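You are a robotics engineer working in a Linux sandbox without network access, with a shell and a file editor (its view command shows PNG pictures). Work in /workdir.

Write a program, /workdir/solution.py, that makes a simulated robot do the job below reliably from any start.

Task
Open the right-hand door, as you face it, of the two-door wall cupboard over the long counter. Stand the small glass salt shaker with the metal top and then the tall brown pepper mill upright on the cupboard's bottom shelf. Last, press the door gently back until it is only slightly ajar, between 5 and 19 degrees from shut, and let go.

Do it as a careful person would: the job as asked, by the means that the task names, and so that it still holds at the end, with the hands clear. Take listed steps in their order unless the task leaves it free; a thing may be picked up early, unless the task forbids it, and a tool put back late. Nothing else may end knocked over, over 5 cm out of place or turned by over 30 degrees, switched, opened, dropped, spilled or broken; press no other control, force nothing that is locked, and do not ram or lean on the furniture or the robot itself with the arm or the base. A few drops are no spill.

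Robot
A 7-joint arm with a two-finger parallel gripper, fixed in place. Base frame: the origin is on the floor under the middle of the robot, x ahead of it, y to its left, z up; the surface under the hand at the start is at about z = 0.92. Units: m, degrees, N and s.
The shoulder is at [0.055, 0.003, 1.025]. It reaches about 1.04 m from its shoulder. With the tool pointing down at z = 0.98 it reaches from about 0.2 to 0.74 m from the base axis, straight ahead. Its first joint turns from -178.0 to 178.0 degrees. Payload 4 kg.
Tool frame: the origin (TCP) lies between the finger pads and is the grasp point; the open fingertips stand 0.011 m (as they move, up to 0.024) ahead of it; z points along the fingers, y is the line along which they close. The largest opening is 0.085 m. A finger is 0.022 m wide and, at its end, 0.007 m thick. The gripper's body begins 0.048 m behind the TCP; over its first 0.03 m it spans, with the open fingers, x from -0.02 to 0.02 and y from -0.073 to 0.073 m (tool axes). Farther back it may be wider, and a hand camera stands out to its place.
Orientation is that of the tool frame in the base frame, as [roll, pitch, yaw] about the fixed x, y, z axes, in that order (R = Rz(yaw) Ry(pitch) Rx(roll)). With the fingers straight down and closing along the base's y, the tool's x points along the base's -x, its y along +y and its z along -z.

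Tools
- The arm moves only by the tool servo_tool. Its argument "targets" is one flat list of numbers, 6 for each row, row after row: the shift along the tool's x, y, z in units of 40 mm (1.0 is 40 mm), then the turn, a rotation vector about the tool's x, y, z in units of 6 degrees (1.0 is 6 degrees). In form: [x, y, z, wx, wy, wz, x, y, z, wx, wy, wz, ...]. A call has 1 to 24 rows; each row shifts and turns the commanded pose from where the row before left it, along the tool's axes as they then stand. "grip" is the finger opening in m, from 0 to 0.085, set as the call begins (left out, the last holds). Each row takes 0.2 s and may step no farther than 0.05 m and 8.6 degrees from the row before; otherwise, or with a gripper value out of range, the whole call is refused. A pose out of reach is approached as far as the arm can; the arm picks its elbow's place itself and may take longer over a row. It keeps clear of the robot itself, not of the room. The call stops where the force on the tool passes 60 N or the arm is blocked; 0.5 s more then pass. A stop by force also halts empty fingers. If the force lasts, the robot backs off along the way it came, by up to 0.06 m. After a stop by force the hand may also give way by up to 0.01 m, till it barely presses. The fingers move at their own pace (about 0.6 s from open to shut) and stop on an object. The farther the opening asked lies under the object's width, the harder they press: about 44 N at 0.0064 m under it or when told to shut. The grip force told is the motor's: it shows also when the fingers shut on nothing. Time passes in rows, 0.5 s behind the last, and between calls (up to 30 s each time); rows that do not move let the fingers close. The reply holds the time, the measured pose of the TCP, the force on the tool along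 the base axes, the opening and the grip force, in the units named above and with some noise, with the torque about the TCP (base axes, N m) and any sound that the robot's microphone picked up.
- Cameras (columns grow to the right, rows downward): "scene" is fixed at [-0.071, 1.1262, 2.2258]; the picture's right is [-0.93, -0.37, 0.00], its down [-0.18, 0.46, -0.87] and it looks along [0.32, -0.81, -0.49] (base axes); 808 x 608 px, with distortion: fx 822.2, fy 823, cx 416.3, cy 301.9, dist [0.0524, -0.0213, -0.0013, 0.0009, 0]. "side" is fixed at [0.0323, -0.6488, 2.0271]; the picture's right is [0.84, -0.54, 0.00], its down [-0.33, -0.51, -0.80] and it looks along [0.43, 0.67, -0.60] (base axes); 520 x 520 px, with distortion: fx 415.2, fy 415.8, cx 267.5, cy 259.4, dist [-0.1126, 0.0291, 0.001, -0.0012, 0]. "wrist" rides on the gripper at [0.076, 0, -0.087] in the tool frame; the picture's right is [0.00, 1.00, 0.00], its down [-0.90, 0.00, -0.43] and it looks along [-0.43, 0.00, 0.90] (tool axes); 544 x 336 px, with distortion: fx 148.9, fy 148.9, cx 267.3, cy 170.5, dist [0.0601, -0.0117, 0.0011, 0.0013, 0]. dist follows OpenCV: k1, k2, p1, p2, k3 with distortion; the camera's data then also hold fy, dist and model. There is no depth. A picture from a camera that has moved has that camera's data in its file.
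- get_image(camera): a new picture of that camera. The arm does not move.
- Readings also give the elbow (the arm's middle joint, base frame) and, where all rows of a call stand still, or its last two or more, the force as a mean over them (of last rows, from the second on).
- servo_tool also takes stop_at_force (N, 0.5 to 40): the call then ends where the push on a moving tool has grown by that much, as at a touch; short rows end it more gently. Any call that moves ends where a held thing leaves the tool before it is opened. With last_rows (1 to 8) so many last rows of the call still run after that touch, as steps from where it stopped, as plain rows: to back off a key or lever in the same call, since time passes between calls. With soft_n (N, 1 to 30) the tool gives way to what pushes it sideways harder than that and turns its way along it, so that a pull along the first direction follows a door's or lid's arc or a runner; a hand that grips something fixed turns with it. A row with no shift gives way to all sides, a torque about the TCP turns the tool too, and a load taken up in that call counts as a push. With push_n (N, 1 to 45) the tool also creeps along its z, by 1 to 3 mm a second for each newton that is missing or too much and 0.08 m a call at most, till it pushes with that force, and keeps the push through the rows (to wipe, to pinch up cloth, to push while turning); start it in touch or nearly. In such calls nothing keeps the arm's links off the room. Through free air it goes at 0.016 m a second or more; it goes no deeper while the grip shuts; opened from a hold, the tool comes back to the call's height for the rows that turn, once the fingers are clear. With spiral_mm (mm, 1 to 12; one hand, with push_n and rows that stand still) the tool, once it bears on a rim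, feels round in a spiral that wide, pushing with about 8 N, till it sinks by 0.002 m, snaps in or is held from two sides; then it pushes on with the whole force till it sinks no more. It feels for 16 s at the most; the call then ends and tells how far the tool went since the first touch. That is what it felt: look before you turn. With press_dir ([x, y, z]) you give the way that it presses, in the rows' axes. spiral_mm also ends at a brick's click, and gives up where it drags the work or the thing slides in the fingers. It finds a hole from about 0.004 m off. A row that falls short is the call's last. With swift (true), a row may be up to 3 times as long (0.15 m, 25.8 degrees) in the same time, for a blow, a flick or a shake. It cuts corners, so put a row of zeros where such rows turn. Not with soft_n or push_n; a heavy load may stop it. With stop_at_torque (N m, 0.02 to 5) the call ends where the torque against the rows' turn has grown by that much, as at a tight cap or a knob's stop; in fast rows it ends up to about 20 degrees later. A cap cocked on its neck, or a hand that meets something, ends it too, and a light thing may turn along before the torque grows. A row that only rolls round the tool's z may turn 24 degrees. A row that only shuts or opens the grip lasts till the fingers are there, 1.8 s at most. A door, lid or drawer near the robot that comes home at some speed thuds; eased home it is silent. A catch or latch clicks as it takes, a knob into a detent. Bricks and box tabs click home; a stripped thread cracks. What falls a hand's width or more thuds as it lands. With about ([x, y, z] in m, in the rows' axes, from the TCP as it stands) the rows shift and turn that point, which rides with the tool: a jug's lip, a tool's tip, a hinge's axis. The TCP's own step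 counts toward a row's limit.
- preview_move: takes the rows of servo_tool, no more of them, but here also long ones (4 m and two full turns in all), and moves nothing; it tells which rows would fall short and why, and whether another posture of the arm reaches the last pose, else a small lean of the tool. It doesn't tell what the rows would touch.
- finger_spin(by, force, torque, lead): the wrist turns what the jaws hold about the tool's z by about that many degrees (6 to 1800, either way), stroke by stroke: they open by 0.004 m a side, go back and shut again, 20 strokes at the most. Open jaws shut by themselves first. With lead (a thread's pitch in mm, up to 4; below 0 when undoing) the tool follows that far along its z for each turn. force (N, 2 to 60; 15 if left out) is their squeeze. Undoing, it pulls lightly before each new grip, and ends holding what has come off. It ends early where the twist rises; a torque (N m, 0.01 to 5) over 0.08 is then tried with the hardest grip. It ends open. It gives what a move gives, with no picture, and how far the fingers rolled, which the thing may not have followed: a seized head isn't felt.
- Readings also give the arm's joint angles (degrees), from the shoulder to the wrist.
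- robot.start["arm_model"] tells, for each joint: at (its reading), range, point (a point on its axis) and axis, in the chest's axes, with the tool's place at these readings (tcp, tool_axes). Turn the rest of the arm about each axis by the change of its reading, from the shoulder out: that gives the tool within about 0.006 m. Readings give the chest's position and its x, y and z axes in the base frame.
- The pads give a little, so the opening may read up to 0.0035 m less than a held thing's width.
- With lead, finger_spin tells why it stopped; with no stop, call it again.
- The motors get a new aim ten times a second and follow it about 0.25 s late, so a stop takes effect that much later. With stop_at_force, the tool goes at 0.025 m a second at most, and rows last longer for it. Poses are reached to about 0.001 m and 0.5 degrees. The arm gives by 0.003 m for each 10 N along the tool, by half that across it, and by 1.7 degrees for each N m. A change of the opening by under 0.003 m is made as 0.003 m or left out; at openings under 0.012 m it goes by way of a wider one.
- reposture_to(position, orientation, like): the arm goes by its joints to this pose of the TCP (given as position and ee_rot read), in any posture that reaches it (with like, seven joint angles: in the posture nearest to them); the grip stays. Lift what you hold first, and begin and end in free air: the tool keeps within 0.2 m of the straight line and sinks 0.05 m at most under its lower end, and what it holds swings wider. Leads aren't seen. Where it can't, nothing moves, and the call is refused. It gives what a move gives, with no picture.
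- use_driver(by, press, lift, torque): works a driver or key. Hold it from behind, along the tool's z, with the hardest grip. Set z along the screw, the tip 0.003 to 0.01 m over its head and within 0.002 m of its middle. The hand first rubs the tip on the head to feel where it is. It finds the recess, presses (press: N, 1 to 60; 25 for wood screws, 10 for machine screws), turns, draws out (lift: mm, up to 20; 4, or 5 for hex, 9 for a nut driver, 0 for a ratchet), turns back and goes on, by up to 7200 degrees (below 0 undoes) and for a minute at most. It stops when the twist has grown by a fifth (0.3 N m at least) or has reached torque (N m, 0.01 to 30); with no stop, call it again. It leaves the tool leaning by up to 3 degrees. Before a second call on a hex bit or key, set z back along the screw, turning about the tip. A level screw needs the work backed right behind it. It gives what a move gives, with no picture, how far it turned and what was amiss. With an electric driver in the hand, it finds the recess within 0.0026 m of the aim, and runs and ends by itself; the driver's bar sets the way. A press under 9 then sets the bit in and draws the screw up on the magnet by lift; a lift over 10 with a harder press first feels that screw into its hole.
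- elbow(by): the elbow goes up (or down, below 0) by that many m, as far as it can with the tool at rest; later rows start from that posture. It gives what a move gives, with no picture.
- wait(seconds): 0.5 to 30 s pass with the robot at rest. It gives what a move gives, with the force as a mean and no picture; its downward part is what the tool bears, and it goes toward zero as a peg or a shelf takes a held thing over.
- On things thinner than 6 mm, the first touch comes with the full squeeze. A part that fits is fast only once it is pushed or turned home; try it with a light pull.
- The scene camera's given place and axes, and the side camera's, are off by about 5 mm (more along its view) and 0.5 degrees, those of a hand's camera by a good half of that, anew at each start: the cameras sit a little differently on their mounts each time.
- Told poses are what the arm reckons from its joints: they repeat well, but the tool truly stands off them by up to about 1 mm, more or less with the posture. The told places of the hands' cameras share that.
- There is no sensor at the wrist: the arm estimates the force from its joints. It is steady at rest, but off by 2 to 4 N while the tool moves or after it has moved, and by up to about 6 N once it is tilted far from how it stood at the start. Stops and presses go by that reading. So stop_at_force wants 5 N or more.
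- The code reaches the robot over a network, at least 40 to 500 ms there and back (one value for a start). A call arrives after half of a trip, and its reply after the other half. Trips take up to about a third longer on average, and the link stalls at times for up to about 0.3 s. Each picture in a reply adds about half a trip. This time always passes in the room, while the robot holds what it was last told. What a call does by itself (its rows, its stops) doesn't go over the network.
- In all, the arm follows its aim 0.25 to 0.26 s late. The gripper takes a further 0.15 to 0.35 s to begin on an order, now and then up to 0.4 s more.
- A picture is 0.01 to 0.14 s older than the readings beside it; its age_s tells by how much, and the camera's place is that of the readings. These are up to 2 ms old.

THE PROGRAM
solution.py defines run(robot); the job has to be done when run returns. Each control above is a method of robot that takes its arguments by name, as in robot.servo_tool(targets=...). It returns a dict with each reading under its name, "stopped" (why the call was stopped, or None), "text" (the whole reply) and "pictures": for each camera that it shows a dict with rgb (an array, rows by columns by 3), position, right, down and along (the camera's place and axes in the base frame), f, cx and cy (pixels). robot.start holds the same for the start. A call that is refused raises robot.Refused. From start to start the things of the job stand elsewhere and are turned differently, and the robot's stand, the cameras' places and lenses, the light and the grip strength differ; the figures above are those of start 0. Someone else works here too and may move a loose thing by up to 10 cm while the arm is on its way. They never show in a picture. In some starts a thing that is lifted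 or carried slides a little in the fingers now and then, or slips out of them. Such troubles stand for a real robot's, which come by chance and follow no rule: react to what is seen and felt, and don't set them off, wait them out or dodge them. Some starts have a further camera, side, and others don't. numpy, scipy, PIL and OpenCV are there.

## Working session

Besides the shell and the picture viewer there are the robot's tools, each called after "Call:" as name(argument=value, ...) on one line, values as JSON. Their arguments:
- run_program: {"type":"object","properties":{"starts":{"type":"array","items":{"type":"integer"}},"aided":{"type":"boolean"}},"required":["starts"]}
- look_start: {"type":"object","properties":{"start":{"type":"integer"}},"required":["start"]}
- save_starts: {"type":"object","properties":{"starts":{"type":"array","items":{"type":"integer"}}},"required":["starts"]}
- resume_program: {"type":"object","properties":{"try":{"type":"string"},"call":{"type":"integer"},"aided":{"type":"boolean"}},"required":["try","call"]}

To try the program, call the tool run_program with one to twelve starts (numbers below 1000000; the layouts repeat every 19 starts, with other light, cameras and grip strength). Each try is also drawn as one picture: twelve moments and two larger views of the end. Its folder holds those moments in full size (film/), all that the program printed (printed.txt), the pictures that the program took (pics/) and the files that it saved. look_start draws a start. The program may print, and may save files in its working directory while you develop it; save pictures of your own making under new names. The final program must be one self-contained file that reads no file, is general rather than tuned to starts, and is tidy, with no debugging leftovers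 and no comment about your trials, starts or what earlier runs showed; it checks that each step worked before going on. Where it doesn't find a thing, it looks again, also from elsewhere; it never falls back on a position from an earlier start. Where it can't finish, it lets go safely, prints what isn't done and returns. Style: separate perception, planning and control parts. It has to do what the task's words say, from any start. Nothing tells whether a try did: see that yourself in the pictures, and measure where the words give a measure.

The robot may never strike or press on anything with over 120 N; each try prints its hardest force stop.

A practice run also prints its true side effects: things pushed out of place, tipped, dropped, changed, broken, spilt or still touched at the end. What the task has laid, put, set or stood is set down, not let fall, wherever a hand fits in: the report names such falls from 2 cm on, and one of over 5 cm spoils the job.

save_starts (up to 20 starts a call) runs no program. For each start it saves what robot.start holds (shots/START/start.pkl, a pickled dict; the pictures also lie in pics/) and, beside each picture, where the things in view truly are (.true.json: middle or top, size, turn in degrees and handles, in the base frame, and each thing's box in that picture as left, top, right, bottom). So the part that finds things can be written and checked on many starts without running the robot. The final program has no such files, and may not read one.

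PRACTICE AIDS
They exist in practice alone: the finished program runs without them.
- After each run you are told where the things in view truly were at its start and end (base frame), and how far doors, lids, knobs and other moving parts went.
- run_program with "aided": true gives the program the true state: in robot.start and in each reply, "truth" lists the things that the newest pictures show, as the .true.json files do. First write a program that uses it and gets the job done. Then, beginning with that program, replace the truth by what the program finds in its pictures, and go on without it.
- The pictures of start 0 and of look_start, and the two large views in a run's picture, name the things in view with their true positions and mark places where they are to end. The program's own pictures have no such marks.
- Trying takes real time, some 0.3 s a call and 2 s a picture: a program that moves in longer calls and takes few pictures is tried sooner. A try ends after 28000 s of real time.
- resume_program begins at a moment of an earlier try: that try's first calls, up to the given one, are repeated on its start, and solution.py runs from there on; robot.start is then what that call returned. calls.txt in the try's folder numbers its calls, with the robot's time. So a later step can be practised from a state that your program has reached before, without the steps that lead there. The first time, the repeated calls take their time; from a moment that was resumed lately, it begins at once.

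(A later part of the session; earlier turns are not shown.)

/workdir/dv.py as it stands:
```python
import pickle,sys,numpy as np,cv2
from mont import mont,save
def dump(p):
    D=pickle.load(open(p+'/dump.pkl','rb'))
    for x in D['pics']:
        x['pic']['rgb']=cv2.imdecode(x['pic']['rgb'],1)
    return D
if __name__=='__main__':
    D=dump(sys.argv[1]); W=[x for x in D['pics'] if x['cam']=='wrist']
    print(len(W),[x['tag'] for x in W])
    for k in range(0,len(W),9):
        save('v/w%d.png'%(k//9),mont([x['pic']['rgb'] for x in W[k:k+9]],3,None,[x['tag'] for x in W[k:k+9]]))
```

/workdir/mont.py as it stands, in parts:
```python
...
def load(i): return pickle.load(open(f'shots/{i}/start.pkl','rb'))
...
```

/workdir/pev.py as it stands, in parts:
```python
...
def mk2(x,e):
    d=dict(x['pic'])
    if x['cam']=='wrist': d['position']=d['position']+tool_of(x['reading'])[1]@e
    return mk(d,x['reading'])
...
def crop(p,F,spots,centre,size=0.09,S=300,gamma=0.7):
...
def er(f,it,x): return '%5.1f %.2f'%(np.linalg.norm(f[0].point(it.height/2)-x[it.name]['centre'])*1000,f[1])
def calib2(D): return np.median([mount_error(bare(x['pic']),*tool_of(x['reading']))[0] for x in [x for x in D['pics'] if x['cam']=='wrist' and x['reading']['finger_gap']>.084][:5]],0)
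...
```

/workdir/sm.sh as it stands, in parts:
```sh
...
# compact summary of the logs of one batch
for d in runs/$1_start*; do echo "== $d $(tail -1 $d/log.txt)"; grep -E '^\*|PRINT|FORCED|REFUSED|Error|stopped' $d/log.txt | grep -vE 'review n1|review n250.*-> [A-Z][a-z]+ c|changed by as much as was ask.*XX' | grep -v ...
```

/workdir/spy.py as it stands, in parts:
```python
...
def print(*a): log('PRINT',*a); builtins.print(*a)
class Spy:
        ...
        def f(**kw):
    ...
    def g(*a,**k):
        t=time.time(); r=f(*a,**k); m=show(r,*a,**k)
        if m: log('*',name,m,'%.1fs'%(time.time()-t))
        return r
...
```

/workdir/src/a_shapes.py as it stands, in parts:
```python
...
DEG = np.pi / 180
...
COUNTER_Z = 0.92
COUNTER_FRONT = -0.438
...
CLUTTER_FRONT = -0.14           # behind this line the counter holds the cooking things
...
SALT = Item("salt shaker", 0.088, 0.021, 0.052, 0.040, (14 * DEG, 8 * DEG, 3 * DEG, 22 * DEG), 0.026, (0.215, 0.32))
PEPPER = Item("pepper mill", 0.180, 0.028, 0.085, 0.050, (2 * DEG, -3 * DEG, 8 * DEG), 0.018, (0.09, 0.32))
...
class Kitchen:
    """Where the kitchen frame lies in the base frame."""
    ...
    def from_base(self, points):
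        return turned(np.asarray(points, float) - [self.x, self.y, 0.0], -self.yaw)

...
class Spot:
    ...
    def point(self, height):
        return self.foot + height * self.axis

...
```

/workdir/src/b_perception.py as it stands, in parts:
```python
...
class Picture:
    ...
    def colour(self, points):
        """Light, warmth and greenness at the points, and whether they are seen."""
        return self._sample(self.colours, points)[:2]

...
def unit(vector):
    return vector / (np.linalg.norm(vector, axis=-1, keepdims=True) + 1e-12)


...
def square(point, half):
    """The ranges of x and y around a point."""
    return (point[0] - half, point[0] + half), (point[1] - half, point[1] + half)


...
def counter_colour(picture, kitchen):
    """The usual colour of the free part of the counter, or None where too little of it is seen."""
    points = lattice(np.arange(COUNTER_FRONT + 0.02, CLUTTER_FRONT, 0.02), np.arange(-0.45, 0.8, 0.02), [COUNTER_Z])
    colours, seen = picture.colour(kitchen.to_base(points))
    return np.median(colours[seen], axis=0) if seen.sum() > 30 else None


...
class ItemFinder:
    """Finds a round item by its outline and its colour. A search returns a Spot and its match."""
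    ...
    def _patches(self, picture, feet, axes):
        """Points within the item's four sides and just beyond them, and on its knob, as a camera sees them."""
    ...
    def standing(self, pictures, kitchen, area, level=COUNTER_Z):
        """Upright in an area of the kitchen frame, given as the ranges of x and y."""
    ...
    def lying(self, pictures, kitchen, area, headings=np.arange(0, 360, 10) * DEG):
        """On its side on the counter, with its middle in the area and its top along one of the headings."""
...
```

Call:
run_program(starts=[66,69,70,71,74,75], aided=true)

```text
start 66: the program ran to its end; ended at 395 s after 148 calls; force stops 0; side effects: salt tipped; mill tipped; mill was dropped, not set down; salt was dropped, not set down; pepper mill was let fall 10 cm into its place; picture: runs/014_start66/film.png
truly, at the start (base frame, m): right pantry cupboard door middle [0.677, -0.349, 1.818], turned to 0.0 degrees (shut 0.0, open 108.0); salt shaker middle [0.261, -0.421, 0.964], turned -141.0 degrees; pepper mill middle [0.395, -0.614, 1.01], turned -150.0 degrees; pepper top middle [0.572, 0.028, 0.944], turned -90.0 degrees; hollowed pepper middle [0.615, 0.135, 0.964], turned -90.0 degrees; kitchen scale tare button middle [0.541, -0.263, 0.939], slid to -0.0 (shut 0.0, open 0.002); hollowed pepper middle [0.68, 0.035, 0.961], turned -53.0 degrees; kitchen scale middle [0.625, -0.205, 0.929], turned -88.0 degrees; top prep unit drawer middle [0.559, 0.007, 0.786], slid to 0.0 (shut 0.0, open 0.595); serving spoon middle [0.66, -0.072, 0.931], turned 2.0 degrees; baking sheet middle [0.728, 0.132, 0.932], turned -90.0 degrees; hollowed pepper middle [0.76, 0.14, 0.963], turned -16.0 degrees
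truly, at the end (base frame, m): right pantry cupboard door middle [0.473, -0.508, 1.818], turned to 80.9 degrees (shut 0.0, open 108.0); bottom pantry cupboard shelf top [0.84, -0.15, 1.478], turned -90.0 degrees; pepper mill middle [0.291, -0.696, 0.946], turned 139.0 degrees
truly, parts that move: right pantry cupboard door turns from 0 (shut) to 108 (open) degrees: 0 at the start, 0 to 80.9 on the way, 80.9 at the end; kitchen scale tare button slides from 0 (shut) to 2 (open) mm: -0 at the start, -0 to -0 on the way, -0 at the end; top prep unit drawer slides from 0 (shut) to 595 (open) mm: 0 at the start, 0 to 0 on the way, 0 at the end; left pantry cupboard door turns from 0 (shut) to 108 (open) degrees: 0 at the start, 0 to 0 on the way, 0 at the end; left pot cupboard door turns from 0 (shut) to 108 (open) degrees: 0 at the start, 0 to 0 on the way, 0 at the end; dial turns from 0 (shut) to 355 (open) degrees: 0 at the start, 0 to 0 on the way, 0 at the end
Trouble: the item slipped out of the fingers.
Trouble: forced drop.
Trouble: the item slipped out of the fingers.
Trouble: forced drop.
Trouble: there is no way to take the pepper mill from where it is.
Trouble: there is no way to take the pepper mill from where it is.
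Trouble: there is no way to take the pepper mill from where it is.
Trouble: there is no way to take the pepper mill from where it is.
Trouble: there is no way to take the pepper mill from where it is.
Trouble: there is no way to take the pepper mill from where it is.
Trouble: there is no way to take the pepper mill from where it is.
Stopped, as there is no way to take the pepper mill from where it is. Not done: stand the pepper mill on the shelf; press the door back till it is ajar.

start 69: the program ran to its end; ended at 297 s after 108 calls; force stops 0; side effects: salt tipped; salt was dropped, not set down; salt shaker was let fall 17 cm into its place; picture: runs/014_start69/film.png
truly, at the start (base frame, m): right pantry cupboard door middle [0.727, 0.301, 1.818], turned to 0.0 degrees (shut 0.0, open 108.0); salt shaker middle [0.34, 0.475, 0.964], turned -1.0 degrees; pepper mill middle [0.516, 0.249, 1.01], turned 160.0 degrees; trivet middle [0.65, -0.05, 0.929], turned -82.0 degrees; stoneware mixing bowl middle [0.69, 0.2, 0.977], turned -90.0 degrees; measuring jug middle [0.65, -0.25, 0.992], turned -104.0 degrees
truly, at the end (base frame, m): right pantry cupboard door middle [0.521, 0.072, 1.818], turned to 101.0 degrees (shut 0.0, open 108.0); salt shaker middle [0.308, 0.497, 0.939], turned 103.0 degrees; pepper mill middle [0.516, 0.249, 1.01], turned 160.0 degrees
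truly, parts that move: right pantry cupboard door turns from 0 (shut) to 108 (open) degrees: 0 at the start, 0 to 101 on the way, 101 at the end; dial turns from 0 (shut) to 355 (open) degrees: 0 at the start, 0 to 0 on the way, 0 at the end; kitchen scale tare button slides from 0 (shut) to 2 (open) mm: -0 at the start, -0 to -0 on the way, -0 at the end; left pantry cupboard door turns from 0 (shut) to 108 (open) degrees: 0 at the start, 0 to 0 on the way, 0 at the end; top prep unit drawer slides from 0 (shut) to 595 (open) mm: 0 at the start, 0 to 0 on the way, 0 at the end
Trouble: forced drop.
Trouble: the salt shaker is no longer in front of the hand.
Trouble: the salt shaker is no longer in front of the hand.
Trouble: the salt shaker is no longer in front of the hand.
Trouble: the salt shaker is no longer in front of the hand.
Trouble: the salt shaker is no longer in front of the hand.
Trouble: the salt shaker is no longer in front of the hand.
Trouble: the salt shaker is no longer in front of the hand.
Stopped, as the salt shaker is no longer in front of the hand. Not done: stand the salt shaker on the shelf; stand the pepper mill on the shelf; press the door back till it is ajar.

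start 70: the program ran to its end; ended at 349 s after 111 calls; force stops 0; side effects: mill was dropped, not set down; salt was dropped, not set down; picture: runs/014_start70/film.png
truly, at the start (base frame, m): right pantry cupboard door middle [0.655, 0.302, 1.818], turned to 0.0 degrees (shut 0.0, open 108.0); salt shaker middle [0.56, 0.074, 0.964], turned -63.0 degrees; pepper mill middle [0.397, -0.028, 1.01], turned -140.0 degrees; kitchen scale tare button middle [0.498, 0.267, 0.939], slid to -0.0 (shut 0.0, open 0.002); stoneware mixing bowl middle [0.7, 0.205, 0.977], turned -45.0 degrees
truly, at the end (base frame, m): right pantry cupboard door middle [0.627, 0.271, 1.818], turned to 12.1 degrees (shut 0.0, open 108.0); salt shaker middle [0.653, 0.432, 1.522], turned 68.0 degrees; pepper mill middle [0.727, 0.35, 1.568], turned -158.0 degrees
truly, parts that move: right pantry cupboard door turns from 0 (shut) to 108 (open) degrees: 0 at the start, 0 to 87.9 on the way, 12.1 at the end; kitchen scale tare button slides from 0 (shut) to 2 (open) mm: -0 at the start, -0 to -0 on the way, -0 at the end; left pantry cupboard door turns from 0 (shut) to 108 (open) degrees: 0 at the start, 0 to 0 on the way, 0 at the end; dial turns from 0 (shut) to 355 (open) degrees: 0 at the start, 0 to 0 on the way, 0 at the end
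Trouble: forced drop.
Trouble: forced drop.
Done: both are on the shelf and the door is ajar.

start 71: the program ran to its end; ended at 514 s after 157 calls; force stops 0; side effects: salt was dropped, not set down; mill was dropped, not set down; picture: runs/014_start71/film.png
truly, at the start (base frame, m): right pantry cupboard door middle [0.627, 0.001, 1.818], turned to 0.0 degrees (shut 0.0, open 108.0); salt shaker middle [0.223, -0.01, 0.964], turned 97.0 degrees; pepper mill middle [0.265, -0.131, 1.01], turned 5.0 degrees; kitchen scale tare button middle [0.491, 0.087, 0.939], slid to -0.0 (shut 0.0, open 0.002); stoneware mixing bowl middle [0.59, -0.1, 0.977], turned -90.0 degrees; kitchen scale middle [0.575, 0.145, 0.929], turned -88.0 degrees; trivet middle [0.55, -0.35, 0.929], turned -82.0 degrees; serving spoon middle [0.61, 0.278, 0.931], turned 2.0 degrees; pepper top middle [0.522, 0.378, 0.944], turned -90.0 degrees
truly, at the end (base frame, m): right pantry cupboard door middle [0.586, -0.002, 1.818], turned to 11.9 degrees (shut 0.0, open 108.0); salt shaker middle [0.727, 0.124, 1.522], turned 52.0 degrees; pepper mill middle [0.722, 0.027, 1.568], turned -30.0 degrees
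truly, parts that move: right pantry cupboard door turns from 0 (shut) to 108 (open) degrees: 0 at the start, 0 to 99.7 on the way, 11.9 at the end; kitchen scale tare button slides from 0 (shut) to 2 (open) mm: -0 at the start, -0 to -0 on the way, -0 at the end; dial turns from 0 (shut) to 355 (open) degrees: 0 at the start, 0 to 0 on the way, 0 at the end; left pantry cupboard door turns from 0 (shut) to 108 (open) degrees: 0 at the start, 0 to 0 on the way, 0 at the end
Trouble: forced drop.
Trouble: the salt shaker doesn't stay where it is.
Trouble: the salt shaker doesn't stay where it is.
Trouble: forced drop.
Done: both are on the shelf and the door is ajar.

start 74: the program ran to its end; ended at 517 s after 162 calls; force stops 0; side effects: none; picture: runs/014_start74/film.png
truly, at the start (base frame, m): right pantry cupboard door middle [0.627, -0.099, 1.818], turned to 0.0 degrees (shut 0.0, open 108.0); salt shaker middle [0.298, -0.245, 0.964], turned -106.0 degrees; pepper mill middle [0.3, -0.489, 1.01], turned 58.0 degrees; kitchen scale tare button middle [0.491, -0.013, 0.939], slid to -0.0 (shut 0.0, open 0.002); stoneware mixing bowl middle [0.59, -0.2, 0.977], turned -90.0 degrees; kitchen scale middle [0.575, 0.045, 0.929], turned -88.0 degrees; serving spoon middle [0.61, 0.178, 0.931], turned 2.0 degrees; lid middle [0.88, -0.135, 1.014], turned -98.0 degrees; lid middle [0.868, -0.195, 1.014], turned -86.0 degrees; dial middle [0.725, -0.38, 0.968], turned to 0.0 degrees (shut 0.0, open 355.0); trivet middle [0.55, -0.45, 0.929], turned -82.0 degrees; pepper top middle [0.522, 0.278, 0.944], turned -90.0 degrees; kitchen timer middle [0.725, -0.38, 0.937], turned -105.0 degrees; spice jar middle [0.88, -0.135, 0.97], turned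 -98.0 degrees; spice jar middle [0.868, -0.195, 0.97], turned -86.0 degrees; hollowed pepper middle [0.63, 0.285, 0.961], turned -53.0 degrees
truly, at the end (base frame, m): right pantry cupboard door middle [0.586, -0.102, 1.818], turned to 11.7 degrees (shut 0.0, open 108.0); salt shaker middle [0.732, 0.021, 1.522], turned 70.0 degrees; bottom pantry cupboard shelf top [0.79, 0.1, 1.478], turned -90.0 degrees; pepper mill middle [0.705, -0.145, 1.568], turned 83.0 degrees
truly, parts that move: right pantry cupboard door turns from 0 (shut) to 108 (open) degrees: 0 at the start, 0 to 89.7 on the way, 11.7 at the end; kitchen scale tare button slides from 0 (shut) to 2 (open) mm: -0 at the start, -0 to -0 on the way, -0 at the end; dial turns from 0 (shut) to 355 (open) degrees: 0 at the start, 0 to 0 on the way, 0 at the end; left pantry cupboard door turns from 0 (shut) to 108 (open) degrees: 0 at the start, 0 to 0 on the way, 0 at the end; left pot cupboard door turns from 0 (shut) to 108 (open) degrees: 0 at the start, 0 to 0 on the way, 0 at the end
Trouble: forced drop.
Trouble: the salt shaker is no longer in front of the hand.
Trouble: forced drop.
Done: both are on the shelf and the door is ajar.

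start 75: the program ran to its end; ended at 688 s after 265 calls; force stops 0; side effects: mill tipped; mill on the floor; mill was dropped, not set down; salt was dropped, not set down; picture: runs/014_start75/film.png
truly, at the start (base frame, m): right pantry cupboard door middle [0.655, 0.373, 1.818], turned to 0.0 degrees (shut 0.0, open 108.0); salt shaker middle [0.549, -0.011, 0.964], turned 70.0 degrees; pepper mill middle [0.506, 0.075, 1.01], turned 82.0 degrees; kitchen scale tare button middle [0.498, 0.338, 0.939], slid to -0.0 (shut 0.0, open 0.002)
truly, at the end (base frame, m): right pantry cupboard door middle [0.64, 0.094, 1.818], turned to 88.9 degrees (shut 0.0, open 108.0); salt shaker middle [0.634, 0.515, 1.522], turned -145.0 degrees; bottom pantry cupboard shelf top [0.629, 0.629, 1.478], turned -45.0 degrees; pepper mill middle [0.118, -0.527, 0.026], turned 146.0 degrees; kitchen scale tare button middle [0.498, 0.338, 0.939], slid to -0.0 (shut 0.0, open 0.002); kitchen scale middle [0.516, 0.438, 0.929], turned -43.0 degrees; pepper top middle [0.314, 0.566, 0.944], turned -45.0 degrees
truly, parts that move: right pantry cupboard door turns from 0 (shut) to 108 (open) degrees: 0 at the start, 0 to 88.9 on the way, 88.9 at the end; kitchen scale tare button slides from 0 (shut) to 2 (open) mm: -0 at the start, -0 to -0 on the way, -0 at the end; left pantry cupboard door turns from 0 (shut) to 108 (open) degrees: 0 at the start, 0 to 0 on the way, 0 at the end; dial turns from 0 (shut) to 355 (open) degrees: 0 at the start, 0 to 0 on the way, 0 at the end; left pot cupboard door turns from 0 (shut) to 108 (open) degrees: 0 at the start, 0 to 0 on the way, 0 at the end
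Trouble: forced drop.
Trouble: forced drop.
Trouble: the pepper mill isn't seen.
Trouble: the pepper mill isn't seen.
Trouble: the pepper mill isn't seen.
Trouble: the pepper mill isn't seen.
Trouble: the pepper mill isn't seen.
Trouble: the pepper mill isn't seen.
Trouble: the pepper mill isn't seen.
Stopped, as the pepper mill isn't seen. Not done: stand the pepper mill on the shelf; press the door back till it is ajar.
```

```bash
cd /workdir && for s in 69 71 74; do echo == $s; grep -E '^\*|PRINT|FORCED' runs/014_start$s/log.txt | grep -vE 'review|locate.*pepp.*up' | sed -E 's/np\.float64//g; s/ [0-9.]+s$//' | awk '/FORCED/{f=1} f' | cut -c1-130 | head -$([ $s = 69 ] && echo 16 || echo 30); done
```

```text
== 69
FORCED DROP
PRINT Trouble: forced drop.
* locate salt shaker NONE ([0.308, 0.497, 0.939], 94)
* plan View c0.8 L2 E0 [0.131 0.984 0.335]
* locate sup0.54 close0.73 salt [0.324 0.503 0.964] up true ([0.308, 0.497, 0.939], 94)
* handling dip 3 Pick c1.0 L2 E1 [0.129 0.094 0.112 0.669 0.   ] | Place c5.8 L1 E0 [0.061 0.215 0.286 0.   ]
* locate sup0.53 close0.72 salt [0.321 0.505 0.964] up true ([0.308, 0.497, 0.939], 94)
* again m0.21 salt [0.339 0.502 0.964] up true ([0.308, 0.497, 0.939], 94)
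PRINT Trouble: the salt shaker is no longer in front of the hand.
* locate sup0.55 close0.74 salt [0.317 0.502 0.964] up true ([0.308, 0.497, 0.939], 94)
* handling dip 3 Pick c1.3 L2 E1 [0.156 0.069 0.115 0.613 0.   ] | Place c6.2 L1 E0 [0.062 0.215 0.295 0.   ]
* plan Pick c1.0 L2 E1 [0.154 0.095 0.132 0.653 0.   ]
* locate sup0.51 close0.69 salt [0.318 0.504 0.964] up true ([0.308, 0.497, 0.939], 94)
* again m0.22 salt [0.299 0.494 0.964] up true ([0.308, 0.497, 0.939], 94)
PRINT Trouble: the salt shaker is no longer in front of the hand.
* locate sup0.50 close0.68 salt [0.318 0.504 0.964] up true ([0.308, 0.497, 0.939], 94)
== 71
FORCED DROP
PRINT Trouble: forced drop.
* locate salt shaker NONE ([0.3, 0.057, 0.939], 93)
* plan View c4.2 L4 E2 [0.496 0.998 0.301]
* locate salt shaker NONE ([0.3, 0.057, 0.939], 93)
* plan View c0.2 L1 E0 [0.473 0.955 0.335]
* locate sup0.36 close0.66 salt [0.29  0.046 0.964] up true ([0.3, 0.057, 0.939], 93)
* handling dip 14 Pick c3.9 L4 E0 [-1.677  0.028  0.09   0.357  0.   ] | Place c9.0 L2 E1 [0.108 0.298 0.306 0.   ]
* locate sup0.33 close0.63 salt [0.302 0.053 0.938] lie51 true ([0.3, 0.057, 0.939], 93)
* handling dip 14 Pick c4.9 L3 E0 [0.892 0.014 0.13  1.591 0.001] | Place c9.5 L1 E0 [ 0.1    0.299 -0.01   0.   ]
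* locate sup0.36 close0.66 salt [0.295 0.05  0.938] lie-127 true ([0.3, 0.057, 0.939], 93)
* handling dip 3 Pick c4.3 L1 E0 [-2.217  0.03   0.127  1.614  0.   ] | Place c9.4 L2 E0 [0.084 0.305 0.288 0.   ]
* locate sup0.44 close0.74 salt [0.292 0.046 0.964] up true ([0.3, 0.057, 0.939], 93)
PRINT Trouble: the salt shaker doesn't stay where it is.
* locate sup0.43 close0.73 salt [0.292 0.046 0.964] up true ([0.3, 0.057, 0.939], 93)
* handling dip 80 Pick c0.9 L1 E0 [-0.706  0.028  0.133  1.516  0.   ] | SetDown c4.4 L1 E0 [-0.248  0.285 -0.699  0.   ]
* locate sup0.33 close0.63 salt [0.301 0.055 0.938] lie-127 true ([0.3, 0.057, 0.939], 93)
* handling dip 8 Pick c4.0 L1 E0 [-2.221  0.024  0.128  1.709  0.   ] | Place c8.6 L2 E0 [0.1   0.32  0.245 0.   ]
* locate sup0.40 close0.70 salt [0.292 0.045 0.964] up true ([0.3, 0.057, 0.939], 93)
* handling dip 14 Pick c4.0 L3 E1 [-1.605  0.01   0.09   0.438  0.   ] | Place c8.9 L2 E0 [ 0.088  0.248 -0.399  0.002]
* locate sup0.36 close0.66 salt [0.297 0.048 0.938] lie-124 true ([0.3, 0.057, 0.939], 93)
PRINT Trouble: the salt shaker doesn't stay where it is.
* locate sup0.37 close0.67 salt [0.3   0.056 0.938] lie58 true ([0.3, 0.057, 0.939], 93)
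* handling dip 14 Pick c5.1 L3 E1 [1.008 0.016 0.153 1.697 0.   ] | Place c10.1 L1 E0 [0.101 0.315 0.182 0.033]
* locate sup0.40 close0.70 salt [0.299 0.057 0.938] lie56 true ([0.3, 0.057, 0.939], 93)
* again m0.70 salt [0.301 0.059 0.938] lie56 true ([0.3, 0.057, 0.939], 93)
* again m0.68 salt [0.301 0.058 0.938] lie57 true ([0.3, 0.057, 0.939], 93)
* plan Place c3.5 L2 E0 [0.1   0.318 0.24  0.   ]
* held drop 0.0459 m0.14 was 0.0520 true ((0.0536), 1)
* standing m0.24 salt [0.732 0.127 1.522] up true ([0.727, 0.124, 1.522], 0)
== 74
FORCED DROP
PRINT Trouble: forced drop.
* locate salt shaker NONE ([0.241, -0.271, 0.939], 93)
* plan View c1.8 L3 E0 [0.116 0.947 0.333]
* locate sup0.71 close0.65 salt [ 0.241 -0.271  0.938] lie-155 true ([0.241, -0.271, 0.939], 93)
* handling dip 55 Pick c4.6 L2 E0 [-2.701  0.084  0.128  2.114  0.   ] | SetDown c11.2 L2 E0 [-0.246  0.051 -1.612  0.   ]
* locate sup0.43 close0.44 salt [ 0.248 -0.267  0.938] lie-161 true ([0.241, -0.271, 0.939], 93)
* again m0.33 salt [ 0.276 -0.254  0.938] lie-166 true ([0.241, -0.271, 0.939], 93)
PRINT Trouble: the salt shaker is no longer in front of the hand.
* locate sup0.38 close0.39 salt [ 0.249 -0.267  0.938] lie-165 true ([0.241, -0.271, 0.939], 93)
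* handling dip 22 Pick c3.7 L2 E0 [-2.886  0.03   0.119  1.931  0.   ] | Place c15.3 L3 E0 [ 0.069  0.287 -0.223  0.026]
* locate sup0.64 close0.52 salt [ 0.249 -0.268  0.938] lie21 true ([0.241, -0.271, 0.939], 93)
* handling dip 22 Pick c7.2 L3 E0 [0.36  0.051 0.155 2.156 0.021] | Place c14.0 L2 E0 [ 0.062  0.298 -0.009  0.   ]
* locate sup0.97 close0.71 salt [ 0.237 -0.27   0.938] lie-160 true ([0.241, -0.271, 0.939], 93)
* handling dip 8 Pick c8.3 L5 E0 [-2.79   0.088  0.117  1.893  0.063] | Place c19.6 L4 E1 [0.103 0.316 0.252 0.   ]
* locate sup0.66 close0.67 salt [ 0.241 -0.271  0.938] lie-160 true ([0.241, -0.271, 0.939], 93)
* again m0.64 salt [ 0.241 -0.269  0.938] lie-160 true ([0.241, -0.271, 0.939], 93)
* again m0.64 salt [ 0.241 -0.27   0.938] lie-160 true ([0.241, -0.271, 0.939], 93)
* held drop 0.0537 m0.16 was 0.0520 true ((0.0573), 2)
* standing m0.25 salt [0.73  0.019 1.522] up true ([0.732, 0.021, 1.522], 0)
* handling dip -3 Pick c2.4 L2 E1 [-0.414  0.019  0.146  0.357  0.   ] | Place c6.2 L2 E0 [0.104 0.206 0.036 0.   ]
* again m0.76 pepp [ 0.299 -0.489  1.01 ] up true ([0.3, -0.489, 1.01], 0)
* again m0.75 pepp [ 0.299 -0.489  1.01 ] up true ([0.3, -0.489, 1.01], 0)
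FORCED DROP
PRINT Trouble: forced drop.
* locate pepper mill NONE ([0.286, -0.476, 1.01], 0)
* plan View c0.7 L2 E0 [-0.286  0.965  0.336]
* handling dip -3 Pick c1.0 L1 E1 [-0.313  0.033  0.14   0.325  0.   ] | Place c4.6 L2 E0 [0.1   0.165 0.071 0.   ]
* again m0.74 pepp [ 0.287 -0.475  1.01 ] up true ([0.286, -0.476, 1.01], 0)
* again m0.75 pepp [ 0.283 -0.475  1.01 ] up true ([0.286, -0.476, 1.01], 0)
```

```bash
cd /workdir && cat > r7.py <<'E'
exec(open('pev.py').read())
ims=[]
for d,n in(('runs/014_start69',4),('runs/014_start71',10),('runs/014_start74',6)):
    D=dump(d); e=calib2(D); W=[x for x in D['pics'] if x['cam']=='wrist' and x['truth'][SALT.name]['tilt']>30 and x['truth'][SALT.name]['centre'][2]<1.0][1:n+1]
    F=ItemFinder(SALT)
    for x in W:
        p=mk2(x,e); K=Kitchen(*x['kitchen']); t=x['truth'][SALT.name]; a=square(K.from_base(t['centre']),.04)
        u=F.standing([p],K,a); l=F.lying([p],K,a); h=np.arctan2(l[0].axis[1],l[0].axis[0]); l2=F.lying([p],K,a,h+np.pi+np.arange(-3,4)*.17)
        v=p.position-t['centre']
        print(d[-2:],x['call'],x['tag'].split('/')[-1],'dist %.2f elev %.0f az %.0f'%(np.linalg.norm(v),np.degrees(np.arcsin(unit(v)[2])),np.degrees(np.arctan2(-v[1],-v[0]))),'up %.2f lie %.2f h%.0f flip %.2f'%(u[1],l[1],np.degrees(h),l2[1]),er(l,SALT,x['truth']))
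        ims.append(crop(p,F,[],np.array(t['centre']),.08,200))
while len(ims)%5: ims.append(ims[0]*0)
cv2.imwrite('v/r7.png',np.vstack([np.hstack(ims[k:k+5]) for k in range(0,len(ims),5)])[...,::-1])
E
python r7.py
```

```text
69 40 find dist 0.38 elev 75 az 29 up 0.73 lie 0.42 h-139 flip 0.39  34.8 0.42
69 45 take dist 0.34 elev 73 az 4 up 0.72 lie 0.43 h172 flip 0.32  35.3 0.43
69 48 grip_item dist 0.17 elev 44 az 4 up 0.33 lie 0.65 h-163 flip 0.55  14.3 0.65
69 51 find dist 0.35 elev 73 az 5 up 0.74 lie 0.45 h-175 flip 0.27  33.3 0.45
71 50 find dist 0.41 elev 59 az 41 up 0.60 lie 0.59 h55 flip 0.58   5.0 0.59
71 53 find dist 0.42 elev 64 az 48 up 0.66 lie 0.60 h50 flip 0.55  14.0 0.60
71 59 take dist 0.35 elev 67 az -93 up 0.56 lie 0.63 h54 flip 0.62   5.1 0.63
71 64 take dist 0.33 elev 68 az -131 up 0.64 lie 0.66 h-127 flip 0.66   8.9 0.66
71 68 take dist 0.33 elev 70 az 54 up 0.74 lie 0.60 h54 flip 0.56   6.5 0.60
71 70 find dist 0.33 elev 70 az 54 up 0.73 lie 0.60 h55 flip 0.55   6.2 0.60
71 73 take dist 0.32 elev 81 az 126 up 0.53 lie 0.62 h-125 flip 0.62   1.8 0.62
71 76 take dist 0.32 elev 68 az 54 up 0.70 lie 0.57 h54 flip 0.55   1.4 0.57
71 82 take dist 0.35 elev 69 az -89 up 0.55 lie 0.66 h-125 flip 0.66   9.3 0.66
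71 84 find dist 0.35 elev 69 az -89 up 0.55 lie 0.67 h57 flip 0.67   1.7 0.67
74 44 find dist 0.39 elev 73 az -5 up 0.67 lie 0.65 h-154 flip 0.56   0.8 0.65
74 50 take dist 0.35 elev 49 az 26 up 0.53 lie 0.44 h-161 flip 0.35   8.1 0.44
74 56 grip_item dist 0.17 elev 9 az 18 up 0.30 lie 0.37 h-152 flip 0.35  51.5 0.37
74 60 find dist 0.35 elev 49 az 19 up 0.52 lie 0.39 h-165 flip 0.34   9.3 0.39
74 65 take dist 0.32 elev 62 az 15 up 0.60 lie 0.56 h-159 flip 0.52   2.2 0.56
74 72 take dist 0.30 elev 49 az -159 up 0.62 lie 0.71 h-160 flip 0.64   3.5 0.71
```

View /workdir/v/r7.png

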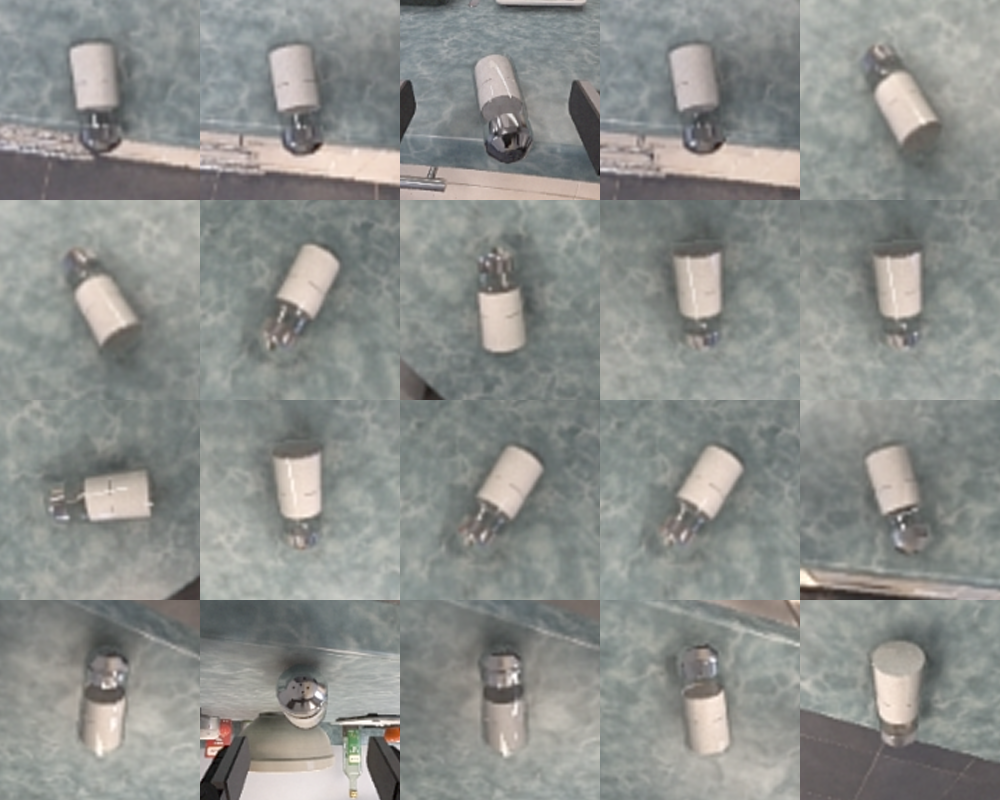

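```bash
cd /workdir && cat > r8.py <<'E'
exec(open('pev.py').read())
import pickle
D=dump('runs/014_start71'); print([x for x in D['pics'] if x['truth'][SALT.name]['tilt']>30][2]['truth'][SALT.name])
out=[]
for d in sorted(glob.glob('runs/01[0-4]*')):
    D=dump(d); e=calib2(D); seen=set()
    for k,x in enumerate(D['pics']):
        tag=x['tag'].split('/')[-1]
        if tag not in('find','take','grip_item'): continue
        for it in(SALT,PEPPER):
            t=x['truth'].get(it.name)
            if not t or it.name not in x['seen'] or not .9<t['centre'][2]<1.05: continue
            lie=t['tilt']>30
            v=np.array(x['pic']['position'])-t['centre']; dist=np.linalg.norm(v)
            key=(it.name,x['cam'],tuple(np.round(v/.04)),tuple(np.round(t['centre'],2)))
            if key in seen or (x['cam']=='wrist' and (dist>.5 or -v@x['pic']['along']<.6*dist)): continue
            seen.add(key)
            out.append(dict(d=d[5:8]+'_'+d[-2:],x={k:v for k,v in x.items() if k!='truth'},e=e,item=it.name,t=t,lie=lie,dist=dist,elev=np.degrees(np.arcsin(v[2]/dist))))
import collections
print(collections.Counter((o['item'],o['lie'],o['x']['cam']) for o in out))
pickle.dump(out,open('views.pkl','wb'))
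E
python r8.py; ls -la views.pkl
```

```text
{'name': 'salt shaker', 'centre': [0.3, 0.057, 0.939], 'size': [0.042, 0.042, 0.088], 'yaw': 151.0, 'tilt': 93, 'foot_top_z': [0.907, 0.971]}
Counter({('pepper mill', False, 'wrist'): 150, ('salt shaker', False, 'wrist'): 88, ('salt shaker', True, 'wrist'): 50, ('salt shaker', False, 'scene'): 34, ('pepper mill', False, 'scene'): 30, ('salt shaker', False, 'side'): 23, ('pepper mill', False, 'side'): 18, ('salt shaker', True, 'scene'): 12, ('salt shaker', True, 'side'): 8, ('pepper mill', True, 'wrist'): 7, ('pepper mill', True, 'scene'): 3, ('pepper mill', True, 'side'): 3})
-rw-r--r-- 1 agent agent 218009281 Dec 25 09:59 views.pkl
```

```bash
cd /workdir && cat > r9.py <<'E'
exec(open('pev.py').read())
import pickle
V=pickle.load(open('views.pkl','rb'))
ep={}
for o in V:
    if o['lie'] and o['x']['cam']=='wrist': ep.setdefault((o['d'],o['item'],tuple(np.round(o['t']['centre'][:2],2))),[]).append(o)
ims=[]; H={}
for key,os_ in ep.items():
    it=SALT if key[1]==SALT.name else PEPPER; F=ItemFinder(it); P=[mk2(o['x'],o['e']) for o in os_[:5]]; K=Kitchen(*os_[0]['x']['kitchen']); c=np.array(os_[0]['t']['centre'])
    s,m=F.lying(P,K,square(K.from_base(c),.002)); h=np.degrees(np.arctan2(s.axis[1],s.axis[0])); H[key]=h
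    b=min(range(len(P)),key=lambda k:abs(os_[k]['dist']-.2)-os_[k]['elev']/200)
    print(len(ims),key[0],key[1][:4],len(os_),'h%.0f m%.2f'%(h,m),'err %.1f'%(1000*np.linalg.norm(s.point(it.height/2)-c)),K.from_base(c))
    ims.append(crop(P[b],F,[s],c,it.height*.8,200))
while len(ims)%5: ims.append(ims[0]*0)
cv2.imwrite('v/r7.png',np.vstack([np.hstack(ims[k:k+5]) for k in range(0,len(ims),5)])[...,::-1]); pickle.dump(H,open('heads.pkl','wb'))
E
python r9.py
```

```text
0 010_53 salt 3 h53 m0.59 err 2.7 [-0.275  0.409  0.939]
1 010_53 salt 3 h48 m0.69 err 3.2 [-0.333  0.354  0.939]
2 013_68 pepp 3 h-98 m0.72 err 2.1 [-0.292  0.151  0.946]
3 013_71 salt 1 h92 m0.06 err 6.0 [-0.338  0.267  0.939]
4 013_72 salt 3 h-51 m0.40 err 2.2 [-0.256  0.28   0.939]
5 013_72 pepp 3 h59 m0.72 err 2.6 [-0.26   0.124  0.946]
6 014_66 salt 5 h-166 m0.46 err 6.3 [-0.381  0.132  0.939]
7 014_66 salt 3 h-168 m0.58 err 1.7 [-0.35   0.122  0.939]
8 014_66 pepp 1 h-125 m0.58 err 3.7 [-0.378 -0.148  0.946]
9 014_69 salt 6 h-166 m0.38 err 2.7 [-0.409  0.395  0.939]
10 014_70 salt 3 h-76 m0.40 err 2.7 [-0.265  0.04   0.939]
11 014_71 salt 10 h56 m0.47 err 0.9 [-0.319  0.253  0.939]
12 014_74 salt 9 h-161 m0.31 err 2.6 [-0.375  0.024  0.939]
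13 014_75 salt 4 h-93 m0.45 err 5.0 [-0.357 -0.059  0.939]
```

View /workdir/v/r7.png

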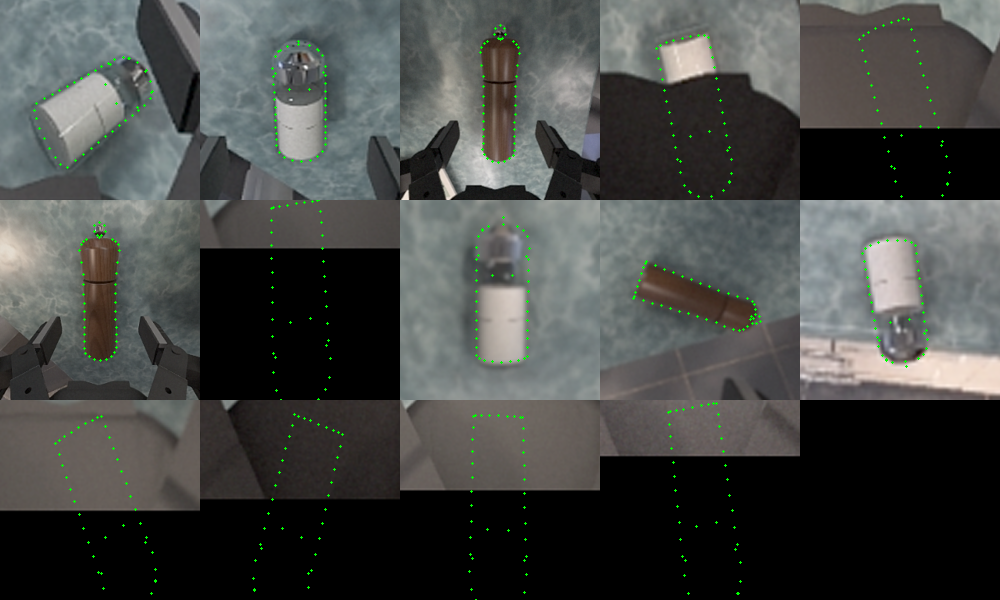

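```bash
cd /workdir && cat > r10.py <<'E'
exec(open('pev.py').read())
import pickle
V=pickle.load(open('views.pkl','rb')); H=pickle.load(open('heads.pkl','rb')); out=[]; rng=np.random.default_rng(0)
for o in V:
    it=SALT if o['item']==SALT.name else PEPPER; c=np.array(o['t']['centre'])
    if it is PEPPER and not o['lie'] and rng.random()>.25: continue
    p=mk2(o['x'],o['e'])
    if not p.colour(c+np.array([[0,0,0],[.03,0,0],[-.03,0,0],[0,.03,0],[0,-.03,0]]))[1].all(): continue
    h=None
    if o['lie']:
        h=H.get((o['d'],o['item'],tuple(np.round(c[:2],2))))
        if h is None or o['d']=='013_71': continue
    out.append(dict(o,h=h))
pickle.dump(out,open('views2.pkl','wb'))
import collections
print(collections.Counter((o['item'],o['lie'],o['x']['cam']) for o in out))
E
python r10.py; rm views.pkl
cat > r11.py <<'E'
# true vs rival hypotheses in single views
exec(open('pev.py').read())
import pickle
V=pickle.load(open('views2.pkl','rb'))
def job(o):
    it=SALT if o['item']==SALT.name else PEPPER; F=ItemFinder(it); c=np.array(o['t']['centre']); p=mk2(o['x'],o['e']); K=Kitchen(*o['x']['kitchen']); k=K.from_base(c)
    wr=o['x']['cam']=='wrist'; a=square(k,.056)
    u=F.standing([p],K,square(k,.012 if wr else .024) if not o['lie'] else a)
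    if o['lie']:
        h=o['h']*DEG; l=F.lying([p],K,square(k,.008 if wr else .024),h+np.array([-8,0,8])*DEG); f=F.lying([p],K,a,h+np.arange(90,271,10)*DEG)
        return l[1],u[1],f[1],np.linalg.norm(l[0].point(it.height/2)-c)
    l=F.lying([p],K,a); return u[1],l[1],-1,np.linalg.norm(u[0].point(it.height/2)-c)
if __name__=='__main__':
    from multiprocessing import Pool
    with Pool(2) as P: R=np.array(P.map(job,V))
    for name in(SALT.name,PEPPER.name):
        for lie in(False,True):
            for grp in('near','wrist','fixed'):
                I=[k for k,o in enumerate(V) if o['item']==name and o['lie']==lie and grp==('fixed' if o['x']['cam']!='wrist' else 'near' if o['dist']<.22 else 'wrist')]
                if not I: continue
                r=R[I]; q=[0,10,50]
                print(name[:4],'L' if lie else 'U','%5s'%grp,'n%2d'%len(I),'true',np.percentile(r[:,0],q).round(2),'vs stance',np.percentile(r[:,0]-r[:,1],q).round(2),'lost %d'%(r[:,0]<r[:,1]).sum(),('vs flip %s lost %d'%(np.percentile(r[:,0]-r[:,2],q).round(2),(r[:,0]<r[:,2]).sum())) if lie else '','err',np.percentile(r[:,3]*1000,[50,90,100]).round(1))
    pickle.dump(R,open('R.pkl','wb'))
E
time python r11.py
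```

```text
Counter({('salt shaker', False, 'wrist'): 77, ('salt shaker', True, 'wrist'): 43, ('pepper mill', False, 'wrist'): 30, ('salt shaker', False, 'scene'): 29, ('salt shaker', False, 'side'): 23, ('salt shaker', True, 'scene'): 7, ('pepper mill', True, 'wrist'): 7, ('pepper mill', False, 'scene'): 5, ('pepper mill', False, 'side'): 4, ('salt shaker', True, 'side'): 3, ('pepper mill', True, 'scene'): 3, ('pepper mill', True, 'side'): 2})
salt U  near n33 true [0.5  0.59 0.69] vs stance [-0.02  0.12  0.2 ] lost 1  err [1.5 3.3 5. ]
salt U wrist n44 true [0.39 0.48 0.56] vs stance [0.03 0.05 0.11] lost 0  err [2.4 4.6 8.8]
salt U fixed n52 true [0.04 0.14 0.67] vs stance [-0.2  -0.01  0.06] lost 11  err [10.8 24.9 45.8]
salt L  near n12 true [0.27 0.54 0.63] vs stance [-0.03  0.08  0.16] lost 1 vs flip [-0.08  0.05  0.07] lost 1 err [ 2.5 14.2 14.3]
salt L wrist n31 true [0.34 0.39 0.62] vs stance [-0.37 -0.3  -0.02] lost 19 vs flip [-0.03 -0.    0.04] lost 4 err [ 3.1  7.7 13.7]
salt L fixed n10 true [0.09 0.36 0.66] vs stance [-0.05 -0.01  0.2 ] lost 2 vs flip [-0.05 -0.05  0.04] lost 3 err [10.5 20.2 29. ]
pepp U  near n 6 true [0.74 0.75 0.78] vs stance [0.49 0.51 0.58] lost 0  err [0.8 5.8 9.9]
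pepp U wrist n24 true [0.5  0.65 0.82] vs stance [0.16 0.21 0.36] lost 0  err [ 2.7  5.6 13. ]
pepp U fixed n 9 true [0.65 0.65 0.83] vs stance [0.04 0.07 0.27] lost 0  err [ 5.9 14.9 21.4]
pepp L  near n 2 true [0.74 0.75 0.79] vs stance [0.56 0.56 0.59] lost 0 vs flip [0.31 0.32 0.36] lost 0 err [2.4 2.6 2.7]
pepp L wrist n 5 true [0.58 0.59 0.7 ] vs stance [0.12 0.16 0.38] lost 0 vs flip [0.12 0.15 0.21] lost 0 err [3.3 5.7 7. ]
pepp L fixed n 5 true [0.34 0.43 0.63] vs stance [0.16 0.18 0.37] lost 0 vs flip [-0.07 -0.03  0.1 ] lost 1 err [12.  22.1 24. ]
real	0m24.811s
user	0m47.616s
sys	0m0.507s
```

```bash
cd /workdir && cat > r12.py <<'E'
# features of true and rival hypotheses (salt)
exec(open('r11.py').read().split('def job')[0])
def feats(F,p,K,s):
    feet,axes,radius=s.foot[None,None],s.axis[None,None],F.item.radius
    view=unit(feet+F.item.height/2*axes-p.position); aside=unit(np.cross(view,axes)); along=np.cross(aside,view); facing=np.cross(axes,aside); facing*=-np.sign((facing*view).sum())
    ring=np.array([-.5,0,.5])[:,None,None]
    def band(h,r): return p.colour(feet+np.array(h)[:,None]*axes+r*(np.sin(ring)*aside+np.cos(ring)*facing))[0]
    body=band(np.linspace(.008,.042,6),.017); neck=band([.054,.058,.062],.015); cap=band([.068,.074,.08],.012)
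    ins,bes,kn=F._patches(p,s.foot[None],s.axis[None]); b,sb=p.colour(bes); g=counter_colour(p,K)
    land=K.from_base(p.position+(bes-p.position)*((p.position[2]-COUNTER_Z)/np.maximum(p.position[2]-bes[...,2:],1e-3)))[...,0]
    ok=sb&(land>COUNTER_FRONT+.01)&(land<max(CLUTTER_FRONT,K.from_base(s.foot)[0]+.07))
    if g is None: g=np.median(b.reshape(-1,3),0)
    li,wa,_=np.moveaxis(b-g,-1,0); foreign=np.clip(np.maximum((np.abs(li)-.35)/.3,(wa-.06)/.07),0,1)*ok
    return [body[...,0].std(1).mean(),body[...,0].mean()-neck[...,0].mean(),body[...,0].mean()-cap[...,0].mean(),body[...,0].mean()-g[0],body[...,1].mean()-g[1],body[...,1].mean()-neck[...,1].mean(),foreign.mean(),foreign.mean(2).max()]
def job(o):
    it=SALT; F=ItemFinder(it); c=np.array(o['t']['centre']); p=mk2(o['x'],o['e']); K=Kitchen(*o['x']['kitchen']); k=K.from_base(c)
    wr=o['x']['cam']=='wrist'; a=square(k,.056)
    u=F.standing([p],K,square(k,.012 if wr else .024) if not o['lie'] else a)
    if o['lie']:
        h=o['h']*DEG; l=F.lying([p],K,square(k,.008 if wr else .024),h+np.array([-8,0,8])*DEG); f=F.lying([p],K,a,h+np.arange(90,271,10)*DEG)
        return {n:[x[1]]+feats(F,p,K,x[0]) for n,x in(('TL',l),('FU',u),('FF',f))}
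    l=F.lying([p],K,a); return {n:[x[1]]+feats(F,p,K,x[0]) for n,x in(('TU',u),('FL',l))}
V=[o for o in V if o['item']==SALT.name]
from multiprocessing import Pool
with Pool(2) as P: R=P.map(job,V)
for k,n in enumerate('m uneven b-neck b-cap b-g Wb-g Wb-neck foreign forMax'.split()):
    print('--',n)
    for grp in('wrist','fixed'):
        print('  ',grp,*['%s %s'%(c,np.percentile([r[c][k] for r,o in zip(R,V) if c in r and (o['x']['cam']=='wrist')==(grp=='wrist') and r.get('TL',r.get('TU'))[0]>.3],[3,20,50,80,97]).round(2)) for c in('TU','FU','TL','FL','FF')])
E
python r12.py | sed 's/  */ /g; s/0\./\./g'
```

```text
-- m
 wrist TU [.46 .53 .61 .69 .75] FU [.34 .48 .61 .68 .73] TL [.36 .54 .62 .66 .72] FL [.3 .39 .46 .54 .6 ] FF [.32 .48 .55 .63 .66]
 fixed TU [.31 .49 .68 .75 .77] FU [.29 .33 .4 .45 .62] TL [.42 .56 .68 .71 .72] FL [.23 .41 .62 .69 .75] FF [.35 .53 .64 .66 .66]
-- uneven
 wrist TU [.02 .04 .06 .08 .11] FU [.04 .08 .16 .24 .41] TL [.01 .02 .04 .06 .18] FL [.05 .09 .13 .17 .26] FF [.06 .27 .36 .42 .51]
 fixed TU [.02 .05 .06 .07 .09] FU [.02 .09 .18 .24 .31] TL [.03 .05 .08 .11 .21] FL [.06 .09 .12 .17 .2 ] FF [.3 .32 .38 .43 .46]
-- b-neck
 wrist TU [-.37 -.19 -.04 .08 .21] FU [-.91 -.64 -.3 -.04 .25] TL [-.06 .59 .72 .83 1.02] FL [-.24 -.15 .07 .26 .47] FF [-.55 -.43 -.36 -.24 .09]
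 fixed TU [-.28 -.1 .05 .19 .29] FU [-.72 -.6 -.55 -.11 .01] TL [-.17 -.09 .44 .79 .83] FL [-.44 -.2 .13 .28 .4 ] FF [-.64 -.5 -.38 -.24 .52]
-- b-cap
 wrist TU [-.22 -. .14 .28 .58] FU [-.96 -.87 -.53 -.2 -.03] TL [.35 .52 .66 .83 1.02] FL [-.46 -.25 -. .28 .44] FF [-.52 -.38 -.1 .07 .34]
 fixed TU [-.31 -.04 .24 .34 .46] FU [-.96 -.58 -.47 -.27 -. ] TL [.28 .36 .54 .76 .95] FL [-.41 -.33 .09 .38 .51] FF [-.55 -.33 -.19 .11 .7 ]
-- b-g
 wrist TU [-.7 -.42 -.18 .14 .29] FU [-.64 -.36 -.09 .24 .52] TL [.18 .33 .45 .62 .7 ] FL [-.55 -.39 -.14 .09 .23] FF [-.23 -.06 .16 .34 .61]
 fixed TU [-.62 -.23 .37 .48 .52] FU [-.42 -.15 .07 .37 .81] TL [.26 .49 .58 .82 .86] FL [-.32 -.12 .18 .36 .48] FF [-.06 -.03 .33 .42 .63]
-- Wb-g
 wrist TU [.04 .07 .1 .14 .18] FU [.01 .08 .13 .16 .17] TL [.13 .16 .17 .17 .19] FL [.05 .07 .1 .13 .18] FF [.1 .12 .15 .16 .18]
 fixed TU [.01 .07 .12 .15 .16] FU [.02 .04 .06 .13 .28] TL [.13 .15 .17 .18 .18] FL [.04 .07 .12 .14 .17] FF [.08 .13 .15 .15 .23]
-- Wb-neck
 wrist TU [-.08 -.07 -.05 -.01 .01] FU [-.11 -.08 -.04 -.01 -. ] TL [-.04 -.01 .04 .07 .1 ] FL [-.12 -.07 -.03 .01 .04] FF [-.07 -.05 -.02 -. .06]
 fixed TU [-.08 -.05 -.04 -.02 -. ] FU [-.14 -.11 -.09 -.06 -. ] TL [-.03 -.02 . .05 .1 ] FL [-.06 -.03 -.01 .01 .05] FF [-.06 -.04 -.03 -.02 .15]
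-- foreign
 wrist TU [. . .02 .16 .34] FU [. .01 .06 .19 .44] TL [. . .01 .1 .41] FL [. . .01 .09 .2 ] FF [. . . .06 .28]
 fixed TU [. . .01 .2 .48] FU [. . .03 .05 .15] TL [. . .01 .02 .07] FL [. . .01 .04 .3 ] FF [. . . .01 .06]
-- forMax
 wrist TU [. . .07 .5 .8 ] FU [. .03 .22 .62 .97] TL [. . .03 .33 .97] FL [. . .05 .25 .55] FF [. . .01 .21 .64]
 fixed TU [. . .02 .47 .98] FU [. .01 .1 .2 .58] TL [. .01 .02 .07 .27] FL [. . .02 .14 .81] FF [. . . .02 .26]
```

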